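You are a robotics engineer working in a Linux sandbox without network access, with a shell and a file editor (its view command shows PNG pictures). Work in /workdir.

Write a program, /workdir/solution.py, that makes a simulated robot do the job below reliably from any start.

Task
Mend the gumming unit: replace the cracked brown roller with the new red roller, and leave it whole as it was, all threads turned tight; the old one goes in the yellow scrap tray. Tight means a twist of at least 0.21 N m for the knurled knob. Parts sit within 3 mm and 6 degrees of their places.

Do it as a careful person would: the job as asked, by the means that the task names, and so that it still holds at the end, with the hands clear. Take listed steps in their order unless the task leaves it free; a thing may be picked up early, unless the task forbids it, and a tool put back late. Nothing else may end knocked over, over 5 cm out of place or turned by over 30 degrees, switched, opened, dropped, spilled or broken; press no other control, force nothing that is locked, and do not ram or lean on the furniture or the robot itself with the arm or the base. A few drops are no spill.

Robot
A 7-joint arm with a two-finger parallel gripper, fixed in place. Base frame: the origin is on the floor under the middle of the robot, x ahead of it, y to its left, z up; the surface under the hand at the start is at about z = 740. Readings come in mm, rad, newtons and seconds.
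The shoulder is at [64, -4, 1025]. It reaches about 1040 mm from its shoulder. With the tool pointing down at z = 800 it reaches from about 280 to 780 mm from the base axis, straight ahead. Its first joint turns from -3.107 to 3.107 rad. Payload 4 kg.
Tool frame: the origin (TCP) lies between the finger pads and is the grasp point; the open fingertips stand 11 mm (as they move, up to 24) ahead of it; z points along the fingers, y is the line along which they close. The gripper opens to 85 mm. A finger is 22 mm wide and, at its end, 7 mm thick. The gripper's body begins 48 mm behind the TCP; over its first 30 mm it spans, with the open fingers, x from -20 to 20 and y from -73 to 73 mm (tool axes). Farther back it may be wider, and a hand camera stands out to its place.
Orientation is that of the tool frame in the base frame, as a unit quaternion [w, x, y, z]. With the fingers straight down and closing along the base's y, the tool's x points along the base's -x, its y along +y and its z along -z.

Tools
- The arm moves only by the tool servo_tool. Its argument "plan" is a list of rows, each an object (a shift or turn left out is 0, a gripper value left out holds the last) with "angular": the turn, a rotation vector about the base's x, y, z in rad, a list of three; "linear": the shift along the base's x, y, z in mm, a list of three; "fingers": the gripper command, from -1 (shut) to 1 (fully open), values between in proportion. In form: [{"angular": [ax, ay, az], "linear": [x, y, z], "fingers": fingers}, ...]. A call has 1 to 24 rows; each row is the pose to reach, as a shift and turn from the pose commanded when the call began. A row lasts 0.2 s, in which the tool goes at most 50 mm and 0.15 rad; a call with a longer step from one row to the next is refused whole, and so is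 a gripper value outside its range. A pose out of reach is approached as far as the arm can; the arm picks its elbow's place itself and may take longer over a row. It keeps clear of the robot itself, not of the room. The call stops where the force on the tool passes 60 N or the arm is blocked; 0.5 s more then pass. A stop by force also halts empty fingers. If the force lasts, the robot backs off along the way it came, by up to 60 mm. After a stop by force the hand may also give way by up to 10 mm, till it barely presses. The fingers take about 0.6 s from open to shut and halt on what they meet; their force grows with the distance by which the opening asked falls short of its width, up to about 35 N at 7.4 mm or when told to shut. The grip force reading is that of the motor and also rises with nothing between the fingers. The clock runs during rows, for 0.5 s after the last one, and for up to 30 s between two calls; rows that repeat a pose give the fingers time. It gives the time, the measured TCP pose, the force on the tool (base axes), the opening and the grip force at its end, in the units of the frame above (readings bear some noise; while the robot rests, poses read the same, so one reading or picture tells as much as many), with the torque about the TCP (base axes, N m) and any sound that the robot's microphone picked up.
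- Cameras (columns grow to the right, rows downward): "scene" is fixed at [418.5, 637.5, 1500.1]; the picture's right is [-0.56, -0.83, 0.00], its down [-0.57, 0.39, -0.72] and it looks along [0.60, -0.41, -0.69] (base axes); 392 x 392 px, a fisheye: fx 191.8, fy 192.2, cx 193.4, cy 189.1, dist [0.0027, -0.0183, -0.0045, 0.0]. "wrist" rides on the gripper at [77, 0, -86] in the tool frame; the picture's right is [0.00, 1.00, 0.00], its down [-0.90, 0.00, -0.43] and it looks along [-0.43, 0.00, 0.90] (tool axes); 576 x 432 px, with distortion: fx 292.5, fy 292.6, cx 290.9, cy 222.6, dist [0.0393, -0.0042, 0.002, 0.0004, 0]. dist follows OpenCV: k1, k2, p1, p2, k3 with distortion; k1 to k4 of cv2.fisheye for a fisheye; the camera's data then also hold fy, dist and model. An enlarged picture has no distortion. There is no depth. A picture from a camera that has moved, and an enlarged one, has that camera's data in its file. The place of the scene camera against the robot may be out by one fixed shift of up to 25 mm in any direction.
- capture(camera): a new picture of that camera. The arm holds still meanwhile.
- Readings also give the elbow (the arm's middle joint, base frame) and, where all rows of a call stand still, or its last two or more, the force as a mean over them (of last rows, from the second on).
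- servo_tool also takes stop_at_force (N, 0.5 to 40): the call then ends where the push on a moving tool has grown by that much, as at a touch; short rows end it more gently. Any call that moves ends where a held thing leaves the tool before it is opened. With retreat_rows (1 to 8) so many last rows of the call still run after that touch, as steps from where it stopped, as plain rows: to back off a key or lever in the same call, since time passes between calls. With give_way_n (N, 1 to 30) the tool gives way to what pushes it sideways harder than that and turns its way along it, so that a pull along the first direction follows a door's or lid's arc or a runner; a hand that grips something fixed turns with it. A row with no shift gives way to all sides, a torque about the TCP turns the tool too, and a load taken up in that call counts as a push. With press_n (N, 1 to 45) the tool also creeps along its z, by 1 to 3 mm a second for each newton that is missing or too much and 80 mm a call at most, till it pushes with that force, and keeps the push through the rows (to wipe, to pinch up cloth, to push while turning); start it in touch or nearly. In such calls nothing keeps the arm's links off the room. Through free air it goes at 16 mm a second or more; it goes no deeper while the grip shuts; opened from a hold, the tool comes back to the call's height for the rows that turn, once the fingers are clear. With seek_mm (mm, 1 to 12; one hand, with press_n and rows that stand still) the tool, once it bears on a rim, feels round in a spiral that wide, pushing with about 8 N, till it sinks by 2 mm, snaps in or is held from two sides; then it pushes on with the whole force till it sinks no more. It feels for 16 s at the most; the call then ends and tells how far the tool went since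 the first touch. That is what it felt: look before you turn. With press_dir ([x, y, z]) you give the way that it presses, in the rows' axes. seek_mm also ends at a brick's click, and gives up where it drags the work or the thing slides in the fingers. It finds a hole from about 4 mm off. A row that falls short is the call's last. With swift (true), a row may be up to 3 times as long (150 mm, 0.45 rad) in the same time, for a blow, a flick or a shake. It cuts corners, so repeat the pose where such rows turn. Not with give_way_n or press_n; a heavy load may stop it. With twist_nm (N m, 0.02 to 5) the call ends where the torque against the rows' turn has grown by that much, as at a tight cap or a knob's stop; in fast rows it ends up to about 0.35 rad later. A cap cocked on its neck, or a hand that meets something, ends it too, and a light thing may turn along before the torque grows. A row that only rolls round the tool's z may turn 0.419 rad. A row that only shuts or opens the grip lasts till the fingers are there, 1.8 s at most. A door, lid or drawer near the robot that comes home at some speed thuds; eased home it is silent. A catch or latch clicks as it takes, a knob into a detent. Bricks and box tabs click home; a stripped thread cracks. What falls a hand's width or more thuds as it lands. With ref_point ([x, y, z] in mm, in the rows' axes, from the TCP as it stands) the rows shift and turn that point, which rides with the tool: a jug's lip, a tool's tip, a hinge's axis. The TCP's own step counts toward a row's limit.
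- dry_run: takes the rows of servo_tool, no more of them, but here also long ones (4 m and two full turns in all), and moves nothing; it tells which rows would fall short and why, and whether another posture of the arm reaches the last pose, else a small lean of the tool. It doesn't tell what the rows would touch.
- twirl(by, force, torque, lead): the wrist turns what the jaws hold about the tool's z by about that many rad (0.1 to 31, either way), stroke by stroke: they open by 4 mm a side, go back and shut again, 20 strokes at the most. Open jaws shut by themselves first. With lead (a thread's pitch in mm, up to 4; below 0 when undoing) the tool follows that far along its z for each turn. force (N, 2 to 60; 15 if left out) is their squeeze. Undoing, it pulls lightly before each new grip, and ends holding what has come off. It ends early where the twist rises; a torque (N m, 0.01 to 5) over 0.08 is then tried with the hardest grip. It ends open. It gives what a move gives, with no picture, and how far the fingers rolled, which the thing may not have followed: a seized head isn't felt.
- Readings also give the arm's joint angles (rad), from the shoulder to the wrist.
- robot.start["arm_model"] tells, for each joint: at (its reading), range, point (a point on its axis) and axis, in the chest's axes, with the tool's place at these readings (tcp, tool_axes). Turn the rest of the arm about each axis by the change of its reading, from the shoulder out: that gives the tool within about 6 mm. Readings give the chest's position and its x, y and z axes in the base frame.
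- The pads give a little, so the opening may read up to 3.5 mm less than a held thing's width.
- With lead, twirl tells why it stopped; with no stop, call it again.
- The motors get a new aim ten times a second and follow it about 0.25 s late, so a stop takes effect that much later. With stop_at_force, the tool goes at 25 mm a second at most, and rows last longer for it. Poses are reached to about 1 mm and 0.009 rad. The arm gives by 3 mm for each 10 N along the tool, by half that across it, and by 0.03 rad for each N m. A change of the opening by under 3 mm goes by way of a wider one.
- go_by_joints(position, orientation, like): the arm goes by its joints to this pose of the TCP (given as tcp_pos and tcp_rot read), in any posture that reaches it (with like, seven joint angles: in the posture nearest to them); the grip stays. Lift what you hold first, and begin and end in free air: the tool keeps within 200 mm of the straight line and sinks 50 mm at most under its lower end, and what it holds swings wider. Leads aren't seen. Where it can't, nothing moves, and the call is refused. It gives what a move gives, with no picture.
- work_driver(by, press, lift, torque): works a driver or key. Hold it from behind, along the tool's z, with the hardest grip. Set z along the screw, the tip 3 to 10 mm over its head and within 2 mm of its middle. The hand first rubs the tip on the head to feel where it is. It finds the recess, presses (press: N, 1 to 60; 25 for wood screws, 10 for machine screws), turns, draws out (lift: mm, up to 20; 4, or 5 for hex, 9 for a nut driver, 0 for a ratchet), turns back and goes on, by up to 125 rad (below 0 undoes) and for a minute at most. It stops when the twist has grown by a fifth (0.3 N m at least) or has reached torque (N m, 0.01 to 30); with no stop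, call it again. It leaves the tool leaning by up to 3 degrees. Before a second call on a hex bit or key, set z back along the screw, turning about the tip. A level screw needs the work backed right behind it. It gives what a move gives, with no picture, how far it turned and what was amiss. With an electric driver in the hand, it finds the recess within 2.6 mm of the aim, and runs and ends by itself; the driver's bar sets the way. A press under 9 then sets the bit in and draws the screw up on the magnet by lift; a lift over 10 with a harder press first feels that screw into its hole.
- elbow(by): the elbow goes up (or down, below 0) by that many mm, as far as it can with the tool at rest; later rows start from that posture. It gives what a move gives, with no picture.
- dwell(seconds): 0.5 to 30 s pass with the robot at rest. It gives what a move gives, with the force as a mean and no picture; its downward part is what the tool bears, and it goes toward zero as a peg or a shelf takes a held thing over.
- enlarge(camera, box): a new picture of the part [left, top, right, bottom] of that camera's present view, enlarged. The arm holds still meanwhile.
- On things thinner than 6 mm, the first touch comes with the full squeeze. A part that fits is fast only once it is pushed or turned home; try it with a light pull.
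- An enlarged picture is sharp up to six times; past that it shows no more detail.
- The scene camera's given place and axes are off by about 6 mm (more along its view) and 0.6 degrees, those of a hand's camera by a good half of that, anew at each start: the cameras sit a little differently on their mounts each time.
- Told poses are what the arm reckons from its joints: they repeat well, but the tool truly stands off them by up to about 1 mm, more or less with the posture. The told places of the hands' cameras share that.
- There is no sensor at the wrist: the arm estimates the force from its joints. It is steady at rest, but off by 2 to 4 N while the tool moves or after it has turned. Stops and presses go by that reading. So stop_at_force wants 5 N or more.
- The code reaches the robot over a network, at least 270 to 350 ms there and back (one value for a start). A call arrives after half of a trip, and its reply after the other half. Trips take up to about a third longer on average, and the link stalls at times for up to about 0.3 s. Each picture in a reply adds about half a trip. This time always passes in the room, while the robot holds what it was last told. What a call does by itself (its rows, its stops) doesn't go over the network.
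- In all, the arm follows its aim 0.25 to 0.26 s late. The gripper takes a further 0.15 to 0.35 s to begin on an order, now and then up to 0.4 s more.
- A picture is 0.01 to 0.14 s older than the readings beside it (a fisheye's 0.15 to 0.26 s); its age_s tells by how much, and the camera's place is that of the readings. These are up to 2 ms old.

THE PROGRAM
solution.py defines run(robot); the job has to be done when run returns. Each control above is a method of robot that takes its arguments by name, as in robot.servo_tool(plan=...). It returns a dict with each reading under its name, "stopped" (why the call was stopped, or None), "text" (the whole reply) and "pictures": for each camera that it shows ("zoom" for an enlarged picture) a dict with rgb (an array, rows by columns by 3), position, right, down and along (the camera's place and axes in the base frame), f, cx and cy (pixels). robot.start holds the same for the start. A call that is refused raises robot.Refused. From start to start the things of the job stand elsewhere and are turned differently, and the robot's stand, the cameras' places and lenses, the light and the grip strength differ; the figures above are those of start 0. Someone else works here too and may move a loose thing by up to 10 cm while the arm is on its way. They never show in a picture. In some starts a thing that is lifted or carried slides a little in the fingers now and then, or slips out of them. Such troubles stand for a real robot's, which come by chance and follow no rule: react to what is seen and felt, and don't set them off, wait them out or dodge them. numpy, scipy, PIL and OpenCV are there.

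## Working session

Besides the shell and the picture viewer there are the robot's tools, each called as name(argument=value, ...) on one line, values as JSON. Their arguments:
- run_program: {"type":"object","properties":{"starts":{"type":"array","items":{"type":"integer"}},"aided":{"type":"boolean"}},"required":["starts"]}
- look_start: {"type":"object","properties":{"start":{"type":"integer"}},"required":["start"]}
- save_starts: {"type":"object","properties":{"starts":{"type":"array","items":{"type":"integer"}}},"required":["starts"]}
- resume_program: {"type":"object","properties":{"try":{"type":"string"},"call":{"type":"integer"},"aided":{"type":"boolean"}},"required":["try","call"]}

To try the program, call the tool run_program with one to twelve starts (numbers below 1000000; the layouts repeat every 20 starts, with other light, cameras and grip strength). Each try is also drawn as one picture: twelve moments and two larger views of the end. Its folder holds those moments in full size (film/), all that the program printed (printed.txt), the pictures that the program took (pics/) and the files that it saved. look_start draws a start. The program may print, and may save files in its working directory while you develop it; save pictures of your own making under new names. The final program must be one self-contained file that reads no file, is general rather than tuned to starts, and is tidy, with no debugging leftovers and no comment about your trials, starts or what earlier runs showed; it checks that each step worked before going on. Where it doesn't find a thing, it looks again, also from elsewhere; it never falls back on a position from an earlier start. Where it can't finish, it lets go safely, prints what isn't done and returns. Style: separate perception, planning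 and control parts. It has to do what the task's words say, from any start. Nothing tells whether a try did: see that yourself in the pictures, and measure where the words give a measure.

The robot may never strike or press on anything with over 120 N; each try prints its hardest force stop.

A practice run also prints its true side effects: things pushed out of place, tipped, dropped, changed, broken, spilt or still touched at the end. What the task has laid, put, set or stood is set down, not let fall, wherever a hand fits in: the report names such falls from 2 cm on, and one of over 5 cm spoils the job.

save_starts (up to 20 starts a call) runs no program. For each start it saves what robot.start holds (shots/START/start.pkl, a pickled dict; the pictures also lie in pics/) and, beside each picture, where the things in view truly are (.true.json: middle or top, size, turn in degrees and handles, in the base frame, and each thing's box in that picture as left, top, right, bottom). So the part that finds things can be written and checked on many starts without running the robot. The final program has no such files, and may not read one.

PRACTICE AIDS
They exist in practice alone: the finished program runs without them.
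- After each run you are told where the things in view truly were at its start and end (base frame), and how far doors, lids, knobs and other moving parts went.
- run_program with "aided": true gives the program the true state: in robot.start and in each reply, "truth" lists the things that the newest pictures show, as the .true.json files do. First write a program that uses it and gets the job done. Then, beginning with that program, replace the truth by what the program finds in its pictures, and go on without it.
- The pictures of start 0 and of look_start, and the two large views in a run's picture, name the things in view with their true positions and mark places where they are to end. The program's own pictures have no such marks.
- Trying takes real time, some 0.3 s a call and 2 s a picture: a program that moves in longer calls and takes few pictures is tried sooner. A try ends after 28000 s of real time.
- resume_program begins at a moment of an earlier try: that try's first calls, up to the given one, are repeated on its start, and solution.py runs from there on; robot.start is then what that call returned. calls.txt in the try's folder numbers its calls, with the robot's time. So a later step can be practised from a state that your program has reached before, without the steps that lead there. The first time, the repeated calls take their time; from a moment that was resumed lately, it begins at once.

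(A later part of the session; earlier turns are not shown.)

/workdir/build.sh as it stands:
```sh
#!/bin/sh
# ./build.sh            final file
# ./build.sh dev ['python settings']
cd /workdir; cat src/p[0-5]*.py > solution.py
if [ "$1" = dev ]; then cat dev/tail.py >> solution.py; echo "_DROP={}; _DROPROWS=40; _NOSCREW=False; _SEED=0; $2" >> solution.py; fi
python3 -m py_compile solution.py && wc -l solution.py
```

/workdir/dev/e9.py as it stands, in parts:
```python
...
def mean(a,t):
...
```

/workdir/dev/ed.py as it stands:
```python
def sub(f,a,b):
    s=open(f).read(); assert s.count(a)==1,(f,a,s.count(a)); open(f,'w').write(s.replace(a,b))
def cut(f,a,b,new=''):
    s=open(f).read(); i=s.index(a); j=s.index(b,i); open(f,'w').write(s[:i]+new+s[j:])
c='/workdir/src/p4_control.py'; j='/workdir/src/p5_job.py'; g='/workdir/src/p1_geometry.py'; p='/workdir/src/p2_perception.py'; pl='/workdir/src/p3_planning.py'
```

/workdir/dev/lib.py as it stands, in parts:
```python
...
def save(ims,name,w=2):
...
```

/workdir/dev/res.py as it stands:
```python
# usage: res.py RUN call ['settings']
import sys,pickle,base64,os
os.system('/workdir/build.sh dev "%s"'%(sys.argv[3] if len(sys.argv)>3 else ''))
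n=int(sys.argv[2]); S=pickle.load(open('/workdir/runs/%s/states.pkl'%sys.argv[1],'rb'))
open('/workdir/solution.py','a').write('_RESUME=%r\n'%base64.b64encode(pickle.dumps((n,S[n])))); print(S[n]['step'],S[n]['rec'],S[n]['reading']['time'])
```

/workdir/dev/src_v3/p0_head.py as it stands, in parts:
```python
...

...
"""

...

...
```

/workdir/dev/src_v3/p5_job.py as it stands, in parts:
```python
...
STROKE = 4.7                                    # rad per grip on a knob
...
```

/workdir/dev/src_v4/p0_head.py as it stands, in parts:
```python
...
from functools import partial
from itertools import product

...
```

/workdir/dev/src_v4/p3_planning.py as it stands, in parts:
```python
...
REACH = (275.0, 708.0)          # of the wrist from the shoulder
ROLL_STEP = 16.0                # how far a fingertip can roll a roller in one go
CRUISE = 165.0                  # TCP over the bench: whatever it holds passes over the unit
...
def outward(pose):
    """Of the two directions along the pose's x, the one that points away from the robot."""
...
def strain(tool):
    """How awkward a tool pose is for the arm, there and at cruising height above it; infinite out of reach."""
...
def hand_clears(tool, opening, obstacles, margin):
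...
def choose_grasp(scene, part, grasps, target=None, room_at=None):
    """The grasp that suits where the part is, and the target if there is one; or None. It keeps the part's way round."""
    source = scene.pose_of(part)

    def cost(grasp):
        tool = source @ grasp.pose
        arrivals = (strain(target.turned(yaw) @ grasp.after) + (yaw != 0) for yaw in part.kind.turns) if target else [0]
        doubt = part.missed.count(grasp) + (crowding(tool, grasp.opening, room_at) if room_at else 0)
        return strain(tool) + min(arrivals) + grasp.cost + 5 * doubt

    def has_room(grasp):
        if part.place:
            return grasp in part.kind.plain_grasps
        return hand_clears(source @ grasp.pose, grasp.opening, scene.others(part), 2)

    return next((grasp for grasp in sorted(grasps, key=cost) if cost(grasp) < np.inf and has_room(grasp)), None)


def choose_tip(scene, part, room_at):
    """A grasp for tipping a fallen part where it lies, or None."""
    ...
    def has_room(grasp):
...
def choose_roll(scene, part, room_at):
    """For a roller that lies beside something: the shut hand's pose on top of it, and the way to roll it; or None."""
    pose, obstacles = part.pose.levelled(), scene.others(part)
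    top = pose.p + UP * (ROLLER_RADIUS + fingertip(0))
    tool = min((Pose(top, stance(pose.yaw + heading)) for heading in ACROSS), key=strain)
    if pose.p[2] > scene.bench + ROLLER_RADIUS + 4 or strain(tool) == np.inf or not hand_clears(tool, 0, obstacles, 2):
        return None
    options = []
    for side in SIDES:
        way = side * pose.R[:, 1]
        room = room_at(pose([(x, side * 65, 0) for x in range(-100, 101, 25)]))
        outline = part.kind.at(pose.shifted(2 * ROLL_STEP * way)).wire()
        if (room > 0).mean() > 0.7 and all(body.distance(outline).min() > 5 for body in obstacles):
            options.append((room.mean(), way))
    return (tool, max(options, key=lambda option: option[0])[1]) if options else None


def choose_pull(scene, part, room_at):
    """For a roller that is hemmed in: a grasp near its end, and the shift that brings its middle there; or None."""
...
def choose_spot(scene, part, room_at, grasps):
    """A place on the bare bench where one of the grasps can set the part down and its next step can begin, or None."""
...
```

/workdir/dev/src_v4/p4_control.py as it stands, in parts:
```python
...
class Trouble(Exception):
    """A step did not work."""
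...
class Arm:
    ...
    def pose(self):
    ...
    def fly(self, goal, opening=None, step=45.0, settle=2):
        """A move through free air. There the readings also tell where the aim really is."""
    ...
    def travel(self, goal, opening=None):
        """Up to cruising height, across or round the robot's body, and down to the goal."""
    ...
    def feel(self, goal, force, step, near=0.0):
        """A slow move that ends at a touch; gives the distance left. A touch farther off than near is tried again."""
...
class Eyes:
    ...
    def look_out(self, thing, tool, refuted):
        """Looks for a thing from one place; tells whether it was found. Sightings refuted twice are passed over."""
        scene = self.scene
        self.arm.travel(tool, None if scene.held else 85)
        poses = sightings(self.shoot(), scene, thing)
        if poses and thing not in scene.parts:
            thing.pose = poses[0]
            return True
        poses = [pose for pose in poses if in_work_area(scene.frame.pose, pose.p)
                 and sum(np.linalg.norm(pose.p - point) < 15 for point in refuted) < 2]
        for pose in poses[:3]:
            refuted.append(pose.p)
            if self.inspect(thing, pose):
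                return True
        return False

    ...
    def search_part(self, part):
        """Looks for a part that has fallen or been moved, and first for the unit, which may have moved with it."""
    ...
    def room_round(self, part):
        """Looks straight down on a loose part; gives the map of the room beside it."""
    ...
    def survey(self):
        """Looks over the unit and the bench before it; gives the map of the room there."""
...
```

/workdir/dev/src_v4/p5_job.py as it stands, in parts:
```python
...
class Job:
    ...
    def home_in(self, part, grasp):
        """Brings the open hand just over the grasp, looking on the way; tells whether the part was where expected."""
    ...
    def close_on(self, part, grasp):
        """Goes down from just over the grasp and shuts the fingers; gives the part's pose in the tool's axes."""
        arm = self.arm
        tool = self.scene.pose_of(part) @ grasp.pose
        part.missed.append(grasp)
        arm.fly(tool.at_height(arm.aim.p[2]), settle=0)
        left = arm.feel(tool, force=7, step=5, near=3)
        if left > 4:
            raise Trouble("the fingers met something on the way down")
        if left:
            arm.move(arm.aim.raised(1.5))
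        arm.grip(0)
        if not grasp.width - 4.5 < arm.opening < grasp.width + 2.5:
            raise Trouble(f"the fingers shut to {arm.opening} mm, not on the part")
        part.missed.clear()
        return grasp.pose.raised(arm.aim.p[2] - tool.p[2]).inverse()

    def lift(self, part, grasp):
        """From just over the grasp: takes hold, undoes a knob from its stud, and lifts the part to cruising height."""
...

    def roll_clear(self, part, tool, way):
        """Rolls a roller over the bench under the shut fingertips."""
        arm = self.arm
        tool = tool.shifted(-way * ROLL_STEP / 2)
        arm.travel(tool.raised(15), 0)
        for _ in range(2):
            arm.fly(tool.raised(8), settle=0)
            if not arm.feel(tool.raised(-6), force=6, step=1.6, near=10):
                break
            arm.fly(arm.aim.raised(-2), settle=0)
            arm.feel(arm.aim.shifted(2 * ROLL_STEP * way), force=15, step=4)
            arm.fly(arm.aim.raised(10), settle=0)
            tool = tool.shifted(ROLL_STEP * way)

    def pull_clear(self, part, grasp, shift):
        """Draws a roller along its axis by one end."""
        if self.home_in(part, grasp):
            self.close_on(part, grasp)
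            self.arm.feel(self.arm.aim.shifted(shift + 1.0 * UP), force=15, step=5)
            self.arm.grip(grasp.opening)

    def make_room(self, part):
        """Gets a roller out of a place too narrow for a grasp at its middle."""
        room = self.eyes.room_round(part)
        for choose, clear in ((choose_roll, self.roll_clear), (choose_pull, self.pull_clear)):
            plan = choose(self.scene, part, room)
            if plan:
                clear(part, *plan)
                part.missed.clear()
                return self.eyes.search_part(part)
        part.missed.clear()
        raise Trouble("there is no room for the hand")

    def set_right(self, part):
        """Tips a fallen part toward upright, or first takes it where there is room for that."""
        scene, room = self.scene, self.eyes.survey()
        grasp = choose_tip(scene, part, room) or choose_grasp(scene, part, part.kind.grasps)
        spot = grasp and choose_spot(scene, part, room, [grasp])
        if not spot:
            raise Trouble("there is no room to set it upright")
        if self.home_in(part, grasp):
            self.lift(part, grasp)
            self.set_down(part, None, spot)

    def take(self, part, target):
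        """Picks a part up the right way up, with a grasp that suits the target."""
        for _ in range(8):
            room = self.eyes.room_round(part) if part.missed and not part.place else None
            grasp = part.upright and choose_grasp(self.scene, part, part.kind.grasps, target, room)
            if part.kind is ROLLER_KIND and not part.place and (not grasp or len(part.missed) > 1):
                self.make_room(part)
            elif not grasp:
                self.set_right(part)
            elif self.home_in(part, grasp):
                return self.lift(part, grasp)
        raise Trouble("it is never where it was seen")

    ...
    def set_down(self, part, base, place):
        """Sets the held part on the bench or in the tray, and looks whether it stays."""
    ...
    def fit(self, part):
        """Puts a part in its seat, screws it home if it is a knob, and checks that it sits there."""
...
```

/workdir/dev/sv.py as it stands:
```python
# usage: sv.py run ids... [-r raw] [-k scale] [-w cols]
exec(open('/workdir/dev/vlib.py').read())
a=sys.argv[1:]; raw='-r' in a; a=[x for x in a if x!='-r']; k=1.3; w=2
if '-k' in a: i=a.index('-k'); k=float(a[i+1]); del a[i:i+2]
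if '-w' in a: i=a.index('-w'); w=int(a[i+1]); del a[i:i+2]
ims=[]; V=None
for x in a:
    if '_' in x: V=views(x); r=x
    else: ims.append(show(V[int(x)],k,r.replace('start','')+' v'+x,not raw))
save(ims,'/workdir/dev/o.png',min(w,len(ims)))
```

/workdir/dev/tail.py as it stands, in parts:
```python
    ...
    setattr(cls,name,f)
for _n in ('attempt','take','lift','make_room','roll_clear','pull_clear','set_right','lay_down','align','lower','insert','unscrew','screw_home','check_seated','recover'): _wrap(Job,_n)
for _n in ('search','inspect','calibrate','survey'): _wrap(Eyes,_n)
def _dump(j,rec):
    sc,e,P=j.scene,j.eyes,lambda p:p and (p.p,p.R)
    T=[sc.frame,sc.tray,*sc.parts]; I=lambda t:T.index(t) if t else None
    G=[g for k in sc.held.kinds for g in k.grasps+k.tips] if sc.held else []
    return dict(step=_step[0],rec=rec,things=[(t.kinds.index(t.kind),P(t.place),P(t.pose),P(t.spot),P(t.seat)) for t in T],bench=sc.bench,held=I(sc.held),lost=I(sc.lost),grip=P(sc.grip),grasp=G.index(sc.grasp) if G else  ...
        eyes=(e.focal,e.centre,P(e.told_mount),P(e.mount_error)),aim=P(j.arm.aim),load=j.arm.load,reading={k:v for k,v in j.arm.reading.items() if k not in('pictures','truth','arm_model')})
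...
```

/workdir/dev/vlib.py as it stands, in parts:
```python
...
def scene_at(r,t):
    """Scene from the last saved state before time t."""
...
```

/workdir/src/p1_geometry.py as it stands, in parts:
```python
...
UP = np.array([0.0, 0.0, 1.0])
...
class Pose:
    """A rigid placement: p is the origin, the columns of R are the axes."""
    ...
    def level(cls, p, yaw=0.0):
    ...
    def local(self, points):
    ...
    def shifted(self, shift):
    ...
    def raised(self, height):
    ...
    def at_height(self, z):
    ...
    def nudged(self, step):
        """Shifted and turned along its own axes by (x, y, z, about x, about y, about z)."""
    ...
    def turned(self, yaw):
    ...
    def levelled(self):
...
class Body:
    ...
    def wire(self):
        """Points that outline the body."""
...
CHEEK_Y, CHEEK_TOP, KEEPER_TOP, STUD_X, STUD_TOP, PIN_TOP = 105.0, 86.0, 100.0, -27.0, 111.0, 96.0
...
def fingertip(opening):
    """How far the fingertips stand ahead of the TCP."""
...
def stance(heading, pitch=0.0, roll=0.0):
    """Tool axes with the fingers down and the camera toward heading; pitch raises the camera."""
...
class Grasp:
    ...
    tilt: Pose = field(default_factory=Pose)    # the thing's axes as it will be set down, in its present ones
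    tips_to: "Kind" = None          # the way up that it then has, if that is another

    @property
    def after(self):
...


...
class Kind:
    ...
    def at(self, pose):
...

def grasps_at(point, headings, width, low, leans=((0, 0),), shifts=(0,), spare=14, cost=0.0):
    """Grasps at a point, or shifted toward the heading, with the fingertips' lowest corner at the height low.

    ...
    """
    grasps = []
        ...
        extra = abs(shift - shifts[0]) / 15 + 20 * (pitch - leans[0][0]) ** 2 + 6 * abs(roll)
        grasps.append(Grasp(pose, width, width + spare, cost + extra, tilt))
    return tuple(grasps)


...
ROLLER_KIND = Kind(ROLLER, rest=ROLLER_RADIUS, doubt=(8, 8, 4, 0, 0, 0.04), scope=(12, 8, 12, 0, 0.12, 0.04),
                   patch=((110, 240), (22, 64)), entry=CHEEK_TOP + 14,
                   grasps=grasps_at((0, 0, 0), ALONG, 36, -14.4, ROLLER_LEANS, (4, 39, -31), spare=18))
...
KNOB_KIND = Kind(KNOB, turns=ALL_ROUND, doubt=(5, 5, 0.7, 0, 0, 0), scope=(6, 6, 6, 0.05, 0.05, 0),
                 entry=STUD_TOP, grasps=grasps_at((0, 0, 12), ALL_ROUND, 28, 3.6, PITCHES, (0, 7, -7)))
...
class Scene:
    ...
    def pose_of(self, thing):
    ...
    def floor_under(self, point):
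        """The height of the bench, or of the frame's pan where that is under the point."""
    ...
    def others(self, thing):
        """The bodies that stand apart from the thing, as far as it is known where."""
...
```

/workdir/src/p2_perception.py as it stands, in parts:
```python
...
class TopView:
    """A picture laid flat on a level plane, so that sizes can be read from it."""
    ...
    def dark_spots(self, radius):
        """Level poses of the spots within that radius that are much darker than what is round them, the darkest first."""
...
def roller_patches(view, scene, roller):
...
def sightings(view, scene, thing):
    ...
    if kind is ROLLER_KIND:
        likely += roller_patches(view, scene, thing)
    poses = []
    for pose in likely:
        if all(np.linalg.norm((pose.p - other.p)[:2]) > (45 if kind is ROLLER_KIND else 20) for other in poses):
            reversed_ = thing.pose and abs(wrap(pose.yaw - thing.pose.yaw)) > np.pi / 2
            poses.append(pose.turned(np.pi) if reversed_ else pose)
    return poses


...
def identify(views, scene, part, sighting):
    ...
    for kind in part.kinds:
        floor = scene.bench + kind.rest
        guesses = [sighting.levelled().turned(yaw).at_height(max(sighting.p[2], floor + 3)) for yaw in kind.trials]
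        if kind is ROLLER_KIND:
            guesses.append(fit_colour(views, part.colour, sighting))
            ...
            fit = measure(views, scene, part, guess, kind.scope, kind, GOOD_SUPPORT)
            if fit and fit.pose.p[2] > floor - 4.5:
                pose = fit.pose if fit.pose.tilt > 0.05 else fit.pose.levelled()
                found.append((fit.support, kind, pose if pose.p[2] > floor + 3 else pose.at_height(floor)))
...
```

```bash
cd /workdir && cat > /tmp/e.py <<'E'
exec(open('/workdir/dev/ed.py').read())
sub('/workdir/src/p0_head.py','from itertools import product','from itertools import product, zip_longest')
sub(p,'''        likely += roller_patches(view, scene, thing)
''','''        likely += roller_patches(view, scene, thing)
    elif kind is KNOB_KIND:
        spots = [spot.at_height(scene.floor_under(spot.p)) for spot in TopView(view, scene.bench + 15, screens).dark_spots(22)]
        dark = [pose for pose in likely if any(np.linalg.norm(pose.p - spot.p) < 14 for spot in spots)]
        likely = dark + [pose for pair in zip_longest(spots, likely) for pose in pair if pose]
''')
sub(p,'''        floor = scene.bench + kind.rest
        guesses = [sighting.levelled().turned(yaw).at_height(max(sighting.p[2], floor + 3)) for yaw in kind.trials]
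''','''        floor, height = scene.bench + kind.rest, max(sighting.p[2], scene.floor_under(sighting.p) + kind.rest + 3)
        guesses = [sighting.levelled().turned(yaw).at_height(height) for yaw in kind.trials]
''')
sub(c,'for pose in poses[:3]:','for pose in poses[:4]:')
# plucking
sub(g,'''    tips_to: "Kind" = None          # the way up that it then has, if that is another
''','''    tips_to: "Kind" = None          # the way up that it then has, if that is another
    slack: float = 0.0              # how much wider the thing may turn out to be
''')
sub(g,'spare=14, cost=0.0):','spare=14, cost=0.0, slack=0.0):')
sub(g,'grasps.append(Grasp(pose, width, width + spare, cost + extra, tilt))','grasps.append(Grasp(pose, width, width + spare, cost + extra, tilt, slack=slack))')
sub(j,'arm.opening < grasp.width + 2.5:','arm.opening < grasp.width + grasp.slack + 2.5:')
sub(pl,'''        return hand_clears(source @ grasp.pose, grasp.opening, scene.others(part), 2)

    return next((grasp for grasp in sorted(grasps, key=cost) if cost(grasp) < np.inf and has_room(grasp)), None)

''','''        return all(hand_clears((source @ grasp.pose).raised(height), grasp.opening, obstacles, 2) for height in (0, 22, 58))

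    return next((grasp for grasp in sorted(grasps, key=cost) if cost(grasp) < np.inf and has_room(grasp)), None)


def choose_pluck(scene, part):
    """For a knob that lies close to the unit: a grasp square to the frame, whichever way the knob lies; or None."""
    headings = scene.frame.pose.yaw - part.pose.yaw + np.arange(4) * np.pi / 2
    leans = [(pitch, 0) for pitch in (0.35, 0.55, 0, -0.35)]
    grasps = [grasp for aside, spare in ((0, 24), (3, 22), (-3, 22)) for heading in headings for grasp in grasps_at(
        Pose.level((0, 0, 13), heading)((0, aside, 0)), [heading], 17, 3.6, leans, (0, 5, -5), spare, abs(aside), slack=14)]
    return choose_grasp(scene, part, grasps) if part.kinds[0] is KNOB_KIND else None

''')
sub(pl,'''    source = scene.pose_of(part)

    def cost''','''    source, obstacles = scene.pose_of(part), scene.others(part)

    def cost''')
sub(j,'''choose_grasp(scene, part, part.kind.grasps)
        spot = grasp''','''choose_grasp(scene, part, part.kind.grasps) or choose_pluck(scene, part)
        spot = grasp''')
sub('/workdir/dev/tail.py','grasp=G.index(sc.grasp) if G else None','grasp=(G.index(sc.grasp) if sc.grasp in G else 0) if G else None')
E
python3 /tmp/e.py; cd dev; cat > t26.py <<'E'
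from vlib import *
sc=scene_at('030_start57',1500); print([ (t.name,bool(t.place)) for t in sc.parts])
k=sc.knobs[0]; k.place=None; sc.knobs[1].place=sc.knobs[1].seat; sc.held=None
rng=np.random.default_rng(0)
for x in (-43,-36,-28,42):
  row=[]
  for y in (0,30,55,69,76,82,123):
    s=''
    for kind in k.kinds:
        k.kind=kind; k.pose=sc.frame.pose@Pose.level((x,y,9),rng.uniform(-3,3)); t0=time.time()
        g=choose_grasp(sc,k,kind.grasps); h=None if g else choose_pluck(sc,k)
        s+='G' if g else 'P' if h else '-'
    row.append(s+' %.1f'%(time.time()-t0))
  print(x,row,flush=True)
E
timeout 500 python3 t26.py
```

```text
[('brown roller', False), ('red roller', True), ('blue roller', True), ('left keeper', True), ('right keeper', True), ('left knob', False), ('right knob', True)]
-43 ['GPPP 0.4', 'PPPP 0.4', 'PPPG 0.3', '---- 1.1', '---- 1.2', '---- 1.1', 'GPPP 0.6']
-36 ['PPPG 0.2', 'GPGP 0.6', 'PPPP 0.5', '---- 1.1', '---- 1.3', '---- 1.0', '---- 1.4']
-28 ['PPPP 0.7', 'PPPP 0.7', '---- 1.1', '---- 1.1', '---- 1.4', '---- 1.0', 'PPPP 0.7']
42 ['PPPP 0.5', '---- 1.1', '---- 1.0', '---- 1.0', '---- 1.2', '---- 1.1', 'PPPP 0.5']
```

```bash
cd /workdir && cat > /tmp/e.py <<'E'
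exec(open('/workdir/dev/ed.py').read())
sub(pl,'''ROLL_STEP = 16.0                # how far a fingertip can roll a roller in one go''','''STROKE = 32.0                   # of the fingertips over a part that is hemmed in; a roller rolls half as far''')
sub(pl,'''the shut hand's pose on top of it, and the way to roll it; or None."""''','''the shut hand's poses on top of it, and the way to roll it; or None."""''')
sub(pl,'pose.shifted(2 * ROLL_STEP * way)','pose.shifted(STROKE * way)')
sub(pl,'''            options.append((room.mean(), way))
    return (tool, max(options, key=lambda option: option[0])[1]) if options else None
''','''            options.append((room.mean(), [tool.shifted(share * STROKE * way) for share in (-0.25, 0.25)], way))
    return max(options, key=lambda option: option[0])[1:] if options else None


def choose_drag(scene, part):
    """For a knob that lies close to a cheek: the shut hand's pose on top of it, and the way to drag it; or None."""
    frame, outline, obstacles = scene.frame.pose, part.kind.at(part.pose).wire(), scene.others(part)
    top = outline[outline[:, 2] > outline[:, 2].max() - 1].mean(axis=0)
    y = frame.local(top)[1]
    way = frame.R[:, 1] * np.sign(y - np.sign(y) * CHEEK_Y)
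    for pitch in (0.35, 0.55, 0.75, -0.35, -0.55):
        tool = Pose(top + 5 * way, stance(outward(frame), pitch)).nudged((11 * np.sign(pitch), 0, -fingertip(0), 0, 0, 0))
        path = [tool.shifted(shift) for shift in (50 * UP, -4 * UP, STROKE * way)]
        if strain(tool) < np.inf and all(hand_clears(pose, 0, obstacles, 2) for pose in path):
            return [tool], way
    return None
''')
cut(j,'    def roll_clear','    def pull_clear','''    def stroke_clear(self, part, starts, way):
        """Rolls or drags a part along under the shut fingertips, with a stroke from each of the starts."""
        arm = self.arm
        arm.travel(starts[0].raised(15), 0)
        for tool in starts:
            arm.fly(tool.raised(8), settle=0)
            if not arm.feel(tool.raised(-6), force=6, step=1.6, near=10):
                break
            arm.fly(arm.aim.raised(-2), settle=0)
            arm.feel(arm.aim.shifted(STROKE * way), force=15, step=4)
            arm.fly(arm.aim.raised(10), settle=0)

''')
cut(j,'    def make_room','    def take(','''    def make_room(self, part):
        """Gets a part out of a place too narrow for a grasp at its middle."""
        scene = self.scene
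        if part.kind is ROLLER_KIND:
            room = self.eyes.room_round(part)
            stroke, pull = choose_roll(scene, part, room), choose_pull(scene, part, room)
        else:
            stroke, pull = choose_drag(scene, part), None
        if stroke:
            self.stroke_clear(part, *stroke)
        elif pull:
            self.pull_clear(part, *pull)
        part.missed.clear()
        if not stroke and not pull:
            raise Trouble("there is no room for the hand")
        self.eyes.search_part(part)

    def set_right(self, part):
        """Tips a fallen part toward upright, or first takes it where there is room for that."""
        scene, room = self.scene, self.eyes.survey()
        grasp = choose_tip(scene, part, room) or choose_grasp(scene, part, part.kind.grasps) or choose_pluck(scene, part)
        if not grasp:
            return self.make_room(part)
        spot = choose_spot(scene, part, room, [grasp])
        if not spot:
            raise Trouble("there is no room to set it upright")
        if self.home_in(part, grasp):
            self.lift(part, grasp)
            self.set_down(part, None, spot)

''')
sub(pl,'''"""For a knob that lies close to a cheek: the shut''','''"""For a part that lies close to a cheek: the shut''')
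sub('/workdir/dev/tail.py',"'roll_clear'","'stroke_clear'")
E
python3 /tmp/e.py; grep -n ROLL_STEP src/*; cd dev; sed -i "s/s+='G' if g else 'P' if h else '-'/s+='G' if g else 'P' if h else 'D' if choose_drag(sc,k) else '-'/" t26.py; timeout 500 python3 t26.py; cd ..; for s in 46 54 57; do grep -E "STATE|ATTEMPT|INJECT|TROUBLE|RECOVER" runs/030_start$s/log.txt | tail -12 | cut -c1-110; echo; done
```

```text
[('brown roller', False), ('red roller', True), ('blue roller', True), ('left keeper', True), ('right keeper', True), ('left knob', False), ('right knob', True)]
-43 ['GPPP 0.4', 'PPPP 0.7', 'PPPG 0.3', 'DDDD 1.5', 'DDDD 1.3', 'DDDD 1.4', 'GPPP 0.5']
-36 ['PPPG 0.2', 'GPGP 0.5', 'PPPP 0.5', 'DDDD 1.6', 'D-DD 1.1', 'D-DD 1.2', '---- 1.1']
-28 ['PPPP 0.7', 'PPPP 0.8', '---- 1.1', '---- 1.2', '---- 1.7', '---- 1.2', 'PPPP 0.8']
42 ['PPPP 0.5', '-D-- 1.2', '---- 1.5', '---- 1.7', '---- 1.2', '---- 1.2', 'PPPP 0.6']
 524.2 TROUBLE in search the left knob is nowhere to be seen
 524.2 TROUBLE in recover the left knob is nowhere to be seen
 524.2 RECOVER
 524.2 STATE 105
 800.1 TROUBLE in search the left knob is nowhere to be seen
 800.1 TROUBLE in recover the left knob is nowhere to be seen
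 800.1 RECOVER
 800.1 STATE 184
1077.1 TROUBLE in search the left knob is nowhere to be seen
1077.1 TROUBLE in recover the left knob is nowhere to be seen
1077.1 ATTEMPT withdraw
1077.1 STATE 263

1355.3 TROUBLE in search the left knob is nowhere to be seen
1355.3 TROUBLE in recover the left knob is nowhere to be seen
1355.3 RECOVER
1355.3 STATE 434
1654.5 TROUBLE in search the left knob is nowhere to be seen
1654.5 TROUBLE in recover the left knob is nowhere to be seen
1654.5 RECOVER
1654.5 STATE 521
1929.4 TROUBLE in search the left knob is nowhere to be seen
1929.4 TROUBLE in recover the left knob is nowhere to be seen
1929.4 ATTEMPT withdraw
1929.4 STATE 601

1289.9 TROUBLE in search the left knob is nowhere to be seen
1289.9 TROUBLE in recover the left knob is nowhere to be seen
1289.9 RECOVER
1289.9 STATE 405
1599.1 TROUBLE in search the left knob is nowhere to be seen
1599.1 TROUBLE in recover the left knob is nowhere to be seen
1599.1 RECOVER
1599.1 STATE 493
1857.4 TROUBLE in search the left knob is nowhere to be seen
1857.4 TROUBLE in recover the left knob is nowhere to be seen
1857.4 ATTEMPT withdraw
1857.4 STATE 567
```

```bash
cd /workdir; for s in 46 54 57; do grep -E "STATE|INJECT" runs/030_start$s/log.txt | tail -5 | cut -c1-110; echo; done; python3 dev/res.py 030_start46 $(grep STATE runs/030_start46/log.txt | tail -4 | head -1 | awk '{print $3}') "_STEPS=1"
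```

```text
 293.5 INJECT drop of left knob row 18 of 20
 300.6 STATE 39
 524.2 STATE 105
 800.1 STATE 184
1077.1 STATE 263

1057.0 INJECT drop of left knob row 1 of 3
1060.8 STATE 348
1355.3 STATE 434
1654.5 STATE 521
1929.4 STATE 601

1006.9 INJECT drop of left knob row 0 of 12
1010.2 STATE 323
1289.9 STATE 405
1599.1 STATE 493
1857.4 STATE 567

1855 solution.py
take off the left knob True 300.6
```

resume_program(try="030_start46", call=39, aided=true)

```text
start 46: the program ran to its end; ended at 390 s after 41 calls; force stops 0; side effects: none; picture: runs/031_start46/film.png
truly, at the start (base frame, mm): red roller middle [555.0, -181.0, 767.0], turned 13.0 degrees; blue roller middle [580.0, 110.0, 814.0], turned -90.0 degrees; bearing keeper middle [580.0, 215.0, 833.0], turned -90.0 degrees; bearing keeper middle [580.0, 5.0, 833.0], turned -90.0 degrees; knurled knob middle [553.0, 215.0, 849.0], turned -90.0 degrees; knurled knob middle [553.0, 5.0, 849.0], turned -90.0 degrees; cracked brown roller middle [580.0, 110.0, 778.0], turned -90.0 degrees; scrap top [640.0, 450.0, 744.0], turned -90.0 degrees; roller frame middle [580.0, 110.0, 796.0], turned -90.0 degrees; yellow scrap tray middle [640.0, 450.0, 755.0], turned -90.0 degrees
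truly, at the end (base frame, mm): red roller middle [555.0, -181.0, 767.0], turned 13.0 degrees; blue roller middle [580.0, 110.0, 814.0], turned -90.0 degrees; bearing keeper middle [580.0, 215.0, 833.0], turned -90.0 degrees; bearing keeper middle [580.0, 5.0, 833.0], turned -90.0 degrees; knurled knob middle [360.0, 224.0, 753.0], turned -81.0 degrees; knurled knob middle [553.0, 5.0, 849.0], turned -90.0 degrees; cracked brown roller middle [580.0, 110.0, 778.0], turned -90.0 degrees; scrap top [640.0, 450.0, 744.0], turned -90.0 degrees; roller frame middle [580.0, 110.0, 796.0], turned -90.0 degrees; yellow scrap tray middle [640.0, 450.0, 755.0], turned -90.0 degrees
left: []
```

```bash
cd /workdir; ls runs | tail -3; grep -E "ATTEMPT|TROUBLE|INSPECTED|SET_RIGHT|LIFT|GAP|GRIP|MAKE_ROOM|STROKE" runs/031_start46/log.txt | cut -c1-200; python3 dev/res.py 030_start54 348 "_STEPS=1; _NOSCREW=True"
```

```text
030_start54
030_start57
031_start46
   0.0 ATTEMPT take off the left knob
 316.6 INSPECTED True left knob kind 1  (array([537.41, 153.58, 749.63]), -98, np.float64(0.0)) true ([538.0, 156.0, 761.0], 108.0, 48) v2
 316.6 ATTEMPT take off the left knob
 316.6 SET_RIGHT left knob
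 333.6 LIFT left knob
 347.1 GRIP [ 0. -0.  0.] r[0. 0. 0.] aim-pose [-0.37  0.13 -0.13] r[-1.  1. -1.]
 356.2 GAP 1.42 left knob
 381.1 INSPECTED True left knob kind 2  (array([362.73, 225.01, 740.09]), 9, np.float64(0.0)) true ([360.0, 224.0, 753.0], -81.0, 90) v11
 381.1 ATTEMPT withdraw
1855 solution.py
fit the left knob True 1060.8
```

resume_program(try="030_start54", call=348, aided=true)

```text
start 54: the program ran to its end; ended at 1291 s after 121 calls; force stops 0; side effects: none; picture: runs/032_start54/film.png
truly, at the start (base frame, mm): red roller middle [604.0, -345.0, 767.0], turned 12.0 degrees; blue roller middle [580.0, -40.0, 814.0], turned -90.0 degrees; bearing keeper middle [580.0, 65.0, 833.0], turned -90.0 degrees; bearing keeper middle [580.0, -145.0, 833.0], turned -90.0 degrees; knurled knob middle [553.0, 65.0, 849.0], turned -90.0 degrees; knurled knob middle [553.0, -145.0, 849.0], turned -90.0 degrees; cracked brown roller middle [580.0, -40.0, 778.0], turned -90.0 degrees; scrap top [640.0, 300.0, 744.0], turned -90.0 degrees; roller frame middle [580.0, -40.0, 796.0], turned -90.0 degrees
truly, at the end (base frame, mm): red roller middle [580.0, -40.0, 778.0], turned 90.0 degrees; blue roller middle [580.0, -40.0, 814.0], turned -90.0 degrees; bearing keeper middle [580.0, 65.0, 833.0], turned -90.0 degrees; bearing keeper middle [580.0, -145.0, 833.0], turned -90.0 degrees; knurled knob middle [553.0, 65.0, 855.0], turned -127.0 degrees; knurled knob middle [553.0, -145.0, 855.0], turned -156.0 degrees; cracked brown roller middle [642.0, 300.0, 762.0], turned 0.0 degrees; scrap top [641.0, 300.0, 744.0], turned -90.0 degrees; roller frame middle [580.0, -40.0, 796.0], turned -90.0 degrees; roller leaflet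 middle [795.0, 8.0, 873.0], turned -89.0 degrees; yellow scrap tray middle [641.0, 300.0, 755.0], turned -90.0 degrees
left: []
```

```bash
cd /workdir; grep -E "ATTEMPT|TROUBLE|INSPECTED|SET_RIGHT|LIFT|GAP|GRIP|MAKE_ROOM|STROKE|SEATED" runs/032_start54/log.txt | cut -c1-200; python3 dev/res.py 030_start57 323 "_STEPS=1; _NOSCREW=True"
```

```text
   0.0 ATTEMPT fit the left knob
1076.6 INSPECTED True left knob kind 0  (array([537.1 ,  29.04, 745.25]), 0, np.float64(0.0)) true ([538.0, 29.0, 759.0], -105.0, 180) v2
1076.6 ATTEMPT fit the left knob
1076.6 SET_RIGHT left knob
1086.0 MAKE_ROOM left knob
1086.0 STROKE_CLEAR left knob
1117.7 INSPECTED True left knob kind 3  (array([538.51,  15.64, 749.43]), 0, np.float64(0.0)) true ([539.0, 16.0, 759.0], -108.0, 180) v7
1117.7 SET_RIGHT left knob
1134.0 LIFT left knob
1147.8 GRIP [ 0.62 -0.44 -0.14] r[ 0. -8. -3.] aim-pose [-0.49  0.26  0.33] r[-1. -0. -2.]
1156.6 GAP -0.96 left knob
1162.2 SET_RIGHT left knob
1175.9 LIFT left knob
1189.5 GRIP [ 0.44 -0.46 -0.86] r[-0.  7. 14.] aim-pose [-0.29  0.08  0.17] r[-2.  1. -1.]
1198.5 GAP -0.12 left knob
1204.6 SET_RIGHT left knob
1219.7 LIFT left knob
1237.6 GRIP [ 0.86 -0.44 -0.72] r[-0.  4.  4.] aim-pose [0.31 0.14 0.21] r[ 2.  1. -1.]
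1246.5 GAP 0.05 left knob
1260.4 LIFT left knob
1272.8 GRIP [-0.54 -0.56  1.3 ] r[ -0. -11.   0.] aim-pose [ 0.22  0.07 -0.07] r[-0.  0.  4.]
1278.8 GAP -0.11 left knob
1283.0 CHECK_SEATED left knob
1286.3 SEATED left knob [-0.17  0.03 -0.2 ]
1286.3 ATTEMPT withdraw
1855 solution.py
fit the left knob True 1010.2
```

```bash
cd /workdir && cat > /tmp/e.py <<'E'
exec(open('/workdir/dev/ed.py').read())
sub(p,'''        floor, height = scene.bench + kind.rest, max(sighting.p[2], scene.floor_under(sighting.p) + kind.rest + 3)
''','''        height = max(sighting.p[2], scene.floor_under(sighting.p) + kind.rest + 3)
''')
sub(p,'''            if fit and fit.pose.p[2] > floor - 4.5:
''','''            floor = fit and scene.floor_under(fit.pose.p) + kind.rest
            if fit and fit.pose.p[2] > floor - 4:
''')
E
python3 /tmp/e.py; python3 dev/res.py 030_start57 323 "_STEPS=1; _NOSCREW=True"; grep -E "ATTEMPT|TROUBLE|INSPECTED|INJECT|MAKE_ROOM|ROLL_CL|PULL_CL|LIFT" runs/030_start49/log.txt | grep -i "red" | cut -c1-190
```

```text
1856 solution.py
fit the left knob True 1010.2
   0.0 ATTEMPT find the unit, the red roller and the tray
  53.2 INSPECTED True red roller kind 0  (array([ 608.21, -268.11,  763.05]), 78, np.float64(0.0)) true ([609.0, -268.0, 764.0], 78.0, 0) v8
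 688.2 TROUBLE in recover the arm was stopped: stopped in row 3: the held thing left the tool; the commanded pose is now the measured one
 839.8 ATTEMPT fit the red roller
 848.0 LIFT red roller
 870.1 LIFT red roller
 885.8 MAKE_ROOM red roller
 888.0 PULL_CLEAR red roller
 905.7 MAKE_ROOM red roller
 907.8 PULL_CLEAR red roller
 925.5 MAKE_ROOM red roller
 927.6 PULL_CLEAR red roller
 968.1 INSPECTED True red roller kind 0  (array([ 584.8 , -381.37,  762.44]), 78, np.float64(0.06)) true ([585.0, -381.0, 763.0], 78.0, 4) v80
 974.8 LIFT red roller
 992.1 LIFT red roller
1033.4 LIFT red roller
```

resume_program(try="030_start57", call=323, aided=true)

```text
start 57: the program ran to its end; ended at 1149 s after 80 calls; force stops 0; side effects: none; picture: runs/033_start57/film.png
truly, at the start (base frame, mm): red roller middle [489.0, -60.0, 758.0], turned -63.0 degrees; blue roller middle [630.0, -40.0, 814.0], turned -90.0 degrees; bearing keeper middle [630.0, 65.0, 833.0], turned -90.0 degrees; bearing keeper middle [630.0, -145.0, 833.0], turned -90.0 degrees; knurled knob middle [603.0, 65.0, 849.0], turned -90.0 degrees; knurled knob middle [603.0, -145.0, 849.0], turned -90.0 degrees; cracked brown roller middle [630.0, -40.0, 778.0], turned -90.0 degrees; scrap top [690.0, 300.0, 744.0], turned -90.0 degrees; bench scale middle [10.0, 510.0, 909.0], turned 3.0 degrees
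truly, at the end (base frame, mm): red roller middle [627.0, -41.0, 778.0], turned -89.0 degrees; blue roller middle [627.0, -41.0, 814.0], turned -89.0 degrees; bearing keeper middle [625.0, 65.0, 833.0], turned -89.0 degrees; bearing keeper middle [629.0, -146.0, 833.0], turned -89.0 degrees; knurled knob middle [598.0, 64.0, 855.0], turned 19.0 degrees; knurled knob middle [602.0, -146.0, 855.0], turned -89.0 degrees; cracked brown roller middle [689.0, 301.0, 762.0], turned 0.0 degrees; scrap top [691.0, 300.0, 744.0], turned -90.0 degrees; roller frame middle [627.0, -40.0, 796.0], turned -89.0 degrees; yellow scrap tray middle [691.0, 300.0, 755.0], turned -90.0 degrees; roller leaflet middle [945.0, -67.0, 873.0], turned -94.0 degrees
left: []
```

```bash
cd /workdir; awk '$1>838 && $1<1040' runs/030_start49/log.txt | grep -E "fit v|TROUBLE|LIFT|MAKE|PULL|TOUCH" | cut -c1-175 | head -70; grep -n "fit v8 " runs/030_start49/log.txt | head -2
```

```text
 839.8   fit v60 ROLLER up1 sup 0.85 at [688.38 348.57 761.28] yaw -0.001 d [-0.46 -0.7  -0.23] r[ 0.  0. -2.] 
 844.5   fit v61 ROLLER up1 sup 0.88 at [ 608.04 -268.2   763.08] yaw 1.358 d [-0.13  0.14  0.03] r[ 0.  0. -0.] 
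 848.0   fit v62 ROLLER up1 sup 0.87 at [ 608.2  -268.29  762.95] yaw 1.357 d [-0.06 -0.17 -0.13] r[ 0.  0. -0.] 
 848.0 LIFT red roller
 852.2   > servo   9 [  0.   0. -44.] [0. 0. 0.] {'stop_at_force': 7} -> [608.6, -268.5, 789.9] F [-1.0, 1.3, 1.8] Mz 0.12 w 54.4 j3/7 0.321 -1.478 ['stopped in row 8: TOUCH']
 853.7   > servo   4 [  0.   0. -16.] [0. 0. 0.] {'stop_at_force': 7} -> [608.9, -268.6, 789.9] F [0.5, 0.7, -0.2] Mz 0.09 w 54.4 j3/7 0.323 -1.478 ['stopped in row 3: TOUCH']
 853.7 TROUBLE in lift the fingers met something on the way down
 853.7 TROUBLE in take the fingers met something on the way down
 866.5   fit v64 ROLLER up1 sup 0.89 at [ 607.89 -268.13  763.2 ] yaw 1.358 d [0.1  0.33 0.25] r[0. 0. 1.] 
 870.1   fit v65 ROLLER up1 sup 0.81 at [ 607.97 -267.96  763.39] yaw 1.358 d [ 0.18 -0.04  0.19] r[ 0.  0. -0.] 
 870.1 LIFT red roller
 874.2   > servo   9 [  0.    0.  -43.5] [-0.  0. -0.] {'stop_at_force': 7} -> [608.5, -267.6, 791.9] F [-0.2, 0.8, 1.0] Mz 0.08 w 54.4 j3/7 -0.538 1.791 ['stopped in row 8: T
 875.7   > servo   4 [  0.    0.  -17.6] [-0.  0.  0.] {'stop_at_force': 7} -> [608.7, -267.7, 791.9] F [0.5, 0.4, 1.5] Mz 0.13 w 54.4 j3/7 -0.538 1.791 ['stopped in row 3: TO
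 875.7 TROUBLE in lift the fingers met something on the way down
 875.7 TROUBLE in take the fingers met something on the way down
 885.8 MAKE_ROOM red roller
 888.0 PULL_CLEAR red roller
 890.9   fit v68 ROLLER up1 sup 0.80 at [ 608.27 -268.18  763.41] yaw 1.358 d [-0.15 -0.34  0.02] r[0. 0. 0.] 
 894.3   fit v69 ROLLER up1 sup 0.75 at [ 608.17 -268.18  763.05] yaw 1.357 d [-0.02  0.1  -0.36] r[ 0.  0. -1.] 
 898.8   > servo   9 [  0.    0.  -44.3] [0. 0. 0.] {'stop_at_force': 7} -> [601.3, -303.9, 787.1] F [0.9, 0.9, 1.0] Mz 0.13 w 54.4 j3/7 0.349 -1.407 ['stopped in row 9: TOUCH
 900.2   > servo   3 [  0.    0.  -13.1] [0. 0. 0.] {'stop_at_force': 7} -> [601.2, -303.8, 787.0] F [-1.4, 0.1, 1.2] Mz 0.06 w 54.4 j3/7 0.351 -1.407 ['stopped in row 3: TOUC
 900.2 TROUBLE in pull_clear the fingers met something on the way down
 900.2 TROUBLE in make_room the fingers met something on the way down
 900.2 TROUBLE in take the fingers met something on the way down
 905.7 MAKE_ROOM red roller
 907.8 PULL_CLEAR red roller
 910.8   fit v72 ROLLER up1 sup 0.82 at [ 608.25 -268.25  763.52] yaw 1.358 d [-0.05 -0.1   0.46] r[0. 0. 1.] 
 914.2   fit v73 ROLLER up1 sup 0.76 at [ 608.45 -267.98  763.38] yaw 1.357 d [ 0.31 -0.14 -0.14] r[ 0.  0. -1.] 
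 918.4   > servo   9 [  0.    0.  -43.5] [-0.  0.  0.] {'stop_at_force': 7} -> [596.7, -323.4, 792.0] F [-1.4, 0.1, -0.7] Mz -0.06 w 54.4 j3/7 0.351 -1.365 ['stopped in row 8:
 919.9   > servo   4 [  0.    0.  -17.7] [-0.  0.  0.] {'stop_at_force': 7} -> [597.2, -323.5, 792.1] F [-0.3, 1.3, 1.1] Mz -0.1 w 54.4 j3/7 0.353 -1.365 ['stopped in row 3: T
 919.9 TROUBLE in pull_clear the fingers met something on the way down
 919.9 TROUBLE in make_room the fingers met something on the way down
 919.9 TROUBLE in take the fingers met something on the way down
 925.5 MAKE_ROOM red roller
 927.6 PULL_CLEAR red roller
 930.6   fit v76 ROLLER up1 sup 0.77 at [ 608.3  -267.97  762.76] yaw 1.358 d [-0.02  0.15 -0.62] r[0. 0. 1.] 
 933.9   fit v77 ROLLER up1 sup 0.76 at [ 608.35 -268.12  763.49] yaw 1.357 d [-0.13 -0.08  0.73] r[ 0.  0. -1.] 
 955.0   fit v78 FRAME up1 sup 0.91 at [629.08   9.75 739.55] yaw 0.005 d [ 0.12  0.14 -0.43] r[0. 0. 1.] 
 958.6   fit v79 ROLLER up1 sup 0.85 at [ 585.11 -382.69  756.06] yaw 1.360 d [ 3.05 -0.81 -5.85] r[0. 0. 3.] 
 958.6   fit v79 ROLLER up1 sup 0.73 at [ 584.97 -382.35  766.  ] yaw 1.359 d [ -4.85  -1.16 -21.91] r[0. 0. 2.] 
 958.6   fit v79 ROLLER up1 sup 0.58 at [ 592.03 -355.69  805.11] yaw 1.359 d [ 13.87  -2.98 -10.8 ] r[0. 0. 3.] 
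 958.6   fit v79 ROLLER up1 sup 0.42 at [ 593.1  -354.43  831.87] yaw 1.362 d [  5.86  -4.38 -14.04] r[0. 0. 5.] 
 968.1   fit v80 ROLLER up1 sup 0.84 at [ 584.8  -381.37  762.46] yaw 1.360 d [1.23 0.58 1.55] r[  0. -61.   1.] 
 968.1   fit v80 ROLLER up1 sup 0.84 at [ 584.8  -381.37  762.44] yaw 1.360 d [ 1.24 -0.32 -2.65] r[-0. 11. -2.] 
 971.3   fit v82 ROLLER up1 sup 0.87 at [ 584.71 -381.68  762.83] yaw 1.360 d [-0.3   0.02  0.41] r[ 0. -0. -0.] 
 974.8   fit v83 ROLLER up1 sup 0.84 at [ 584.77 -381.83  762.66] yaw 1.360 d [-0.14 -0.09 -0.17] r[ 0.  0. -0.] 
 974.8 LIFT red roller
 979.0   > servo   9 [  0.    0.  -44.6] [ 0. -0. -0.] {'stop_at_force': 7} -> [584.8, -383.2, 791.3] F [-0.1, -0.1, 1.9] Mz 0.11 w 54.4 j3/7 0.281 -1.234 ['stopped in row 8: 
 980.4   > servo   4 [  0.    0.  -17.8] [ 0. -0. -0.] {'stop_at_force': 7} -> [585.0, -383.3, 791.4] F [0.3, 0.5, 0.0] Mz -0.18 w 54.4 j3/7 0.281 -1.234 ['stopped in row 3: T
 980.4 TROUBLE in lift the fingers met something on the way down
 980.4 TROUBLE in take the fingers met something on the way down
 988.7   fit v85 ROLLER up1 sup 0.81 at [ 584.87 -381.52  762.56] yaw 1.360 d [ 0.32 -0.04 -0.12] r[-0.  0.  0.] 
 992.1   fit v86 ROLLER up1 sup 0.75 at [ 584.74 -381.53  762.85] yaw 1.359 d [-0.03  0.12  0.29] r[ 0.  0. -1.] 
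 992.1 LIFT red roller
1007.0   fit v87 FRAME up1 sup 0.85 at [629.26  10.16 739.92] yaw 0.005 d [0.18 0.41 0.37] r[ 0.  0. -0.] 
1012.0   fit v88 ROLLER up1 sup 0.83 at [ 430.71 -346.53  904.3 ] yaw 1.578 d [-1.2  -0.54  0.47] r[ 0. -3. -1.] 
1021.4   > servo   13 [  0.   0. -20.] [ 0.  0. -0.] {'stop_at_force': 5.5} -> [431.4, -348.4, 769.0] F [0.5, 1.0, -3.5] Mz 0.05 w 36.0 j3/7 0.291 -1.073 ['stopped in row 11: 
1027.5   fit v89 ROLLER up1 sup 0.81 at [ 430.49 -312.55  757.15] yaw 1.576 d [-0.77  1.21 -0.4 ] r[ 0.  0. -1.] 
1029.7   fit v90 ROLLER up1 sup 0.87 at [ 430.57 -312.51  757.25] yaw 1.576 d [ 0.04 -0.08  0.1 ] r[ 0.  0. -0.] 
1033.4   fit v91 ROLLER up1 sup 0.84 at [ 430.99 -312.82  756.99] yaw 1.576 d [-0.32 -0.41 -0.25] r[ 0.  0. -0.] 
1033.4 LIFT red roller
29:  53.2   fit v8 ROLLER up1 sup 0.84 at [ 608.21 -268.11  763.05] yaw 1.358 d [-0.74  1.22 -0.69] r[-0. -3. -1.] 
30:  53.2   fit v8 ROLLER up1 sup 0.84 at [ 608.19 -268.12  763.04] yaw 1.358 d [-0.49  0.13 -4.55] r[0. 6. 1.] 
```

```bash
cd /workdir; python3 dev/sv.py 030_start49 8 63 62 79 80 83 >/dev/null; python3 -c "
from PIL import Image
im=Image.open('dev/o.png'); print(im.size); im.thumbnail((1500,1500)); im.save('dev/o.png')"
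```

```text
(1498, 1698)
```

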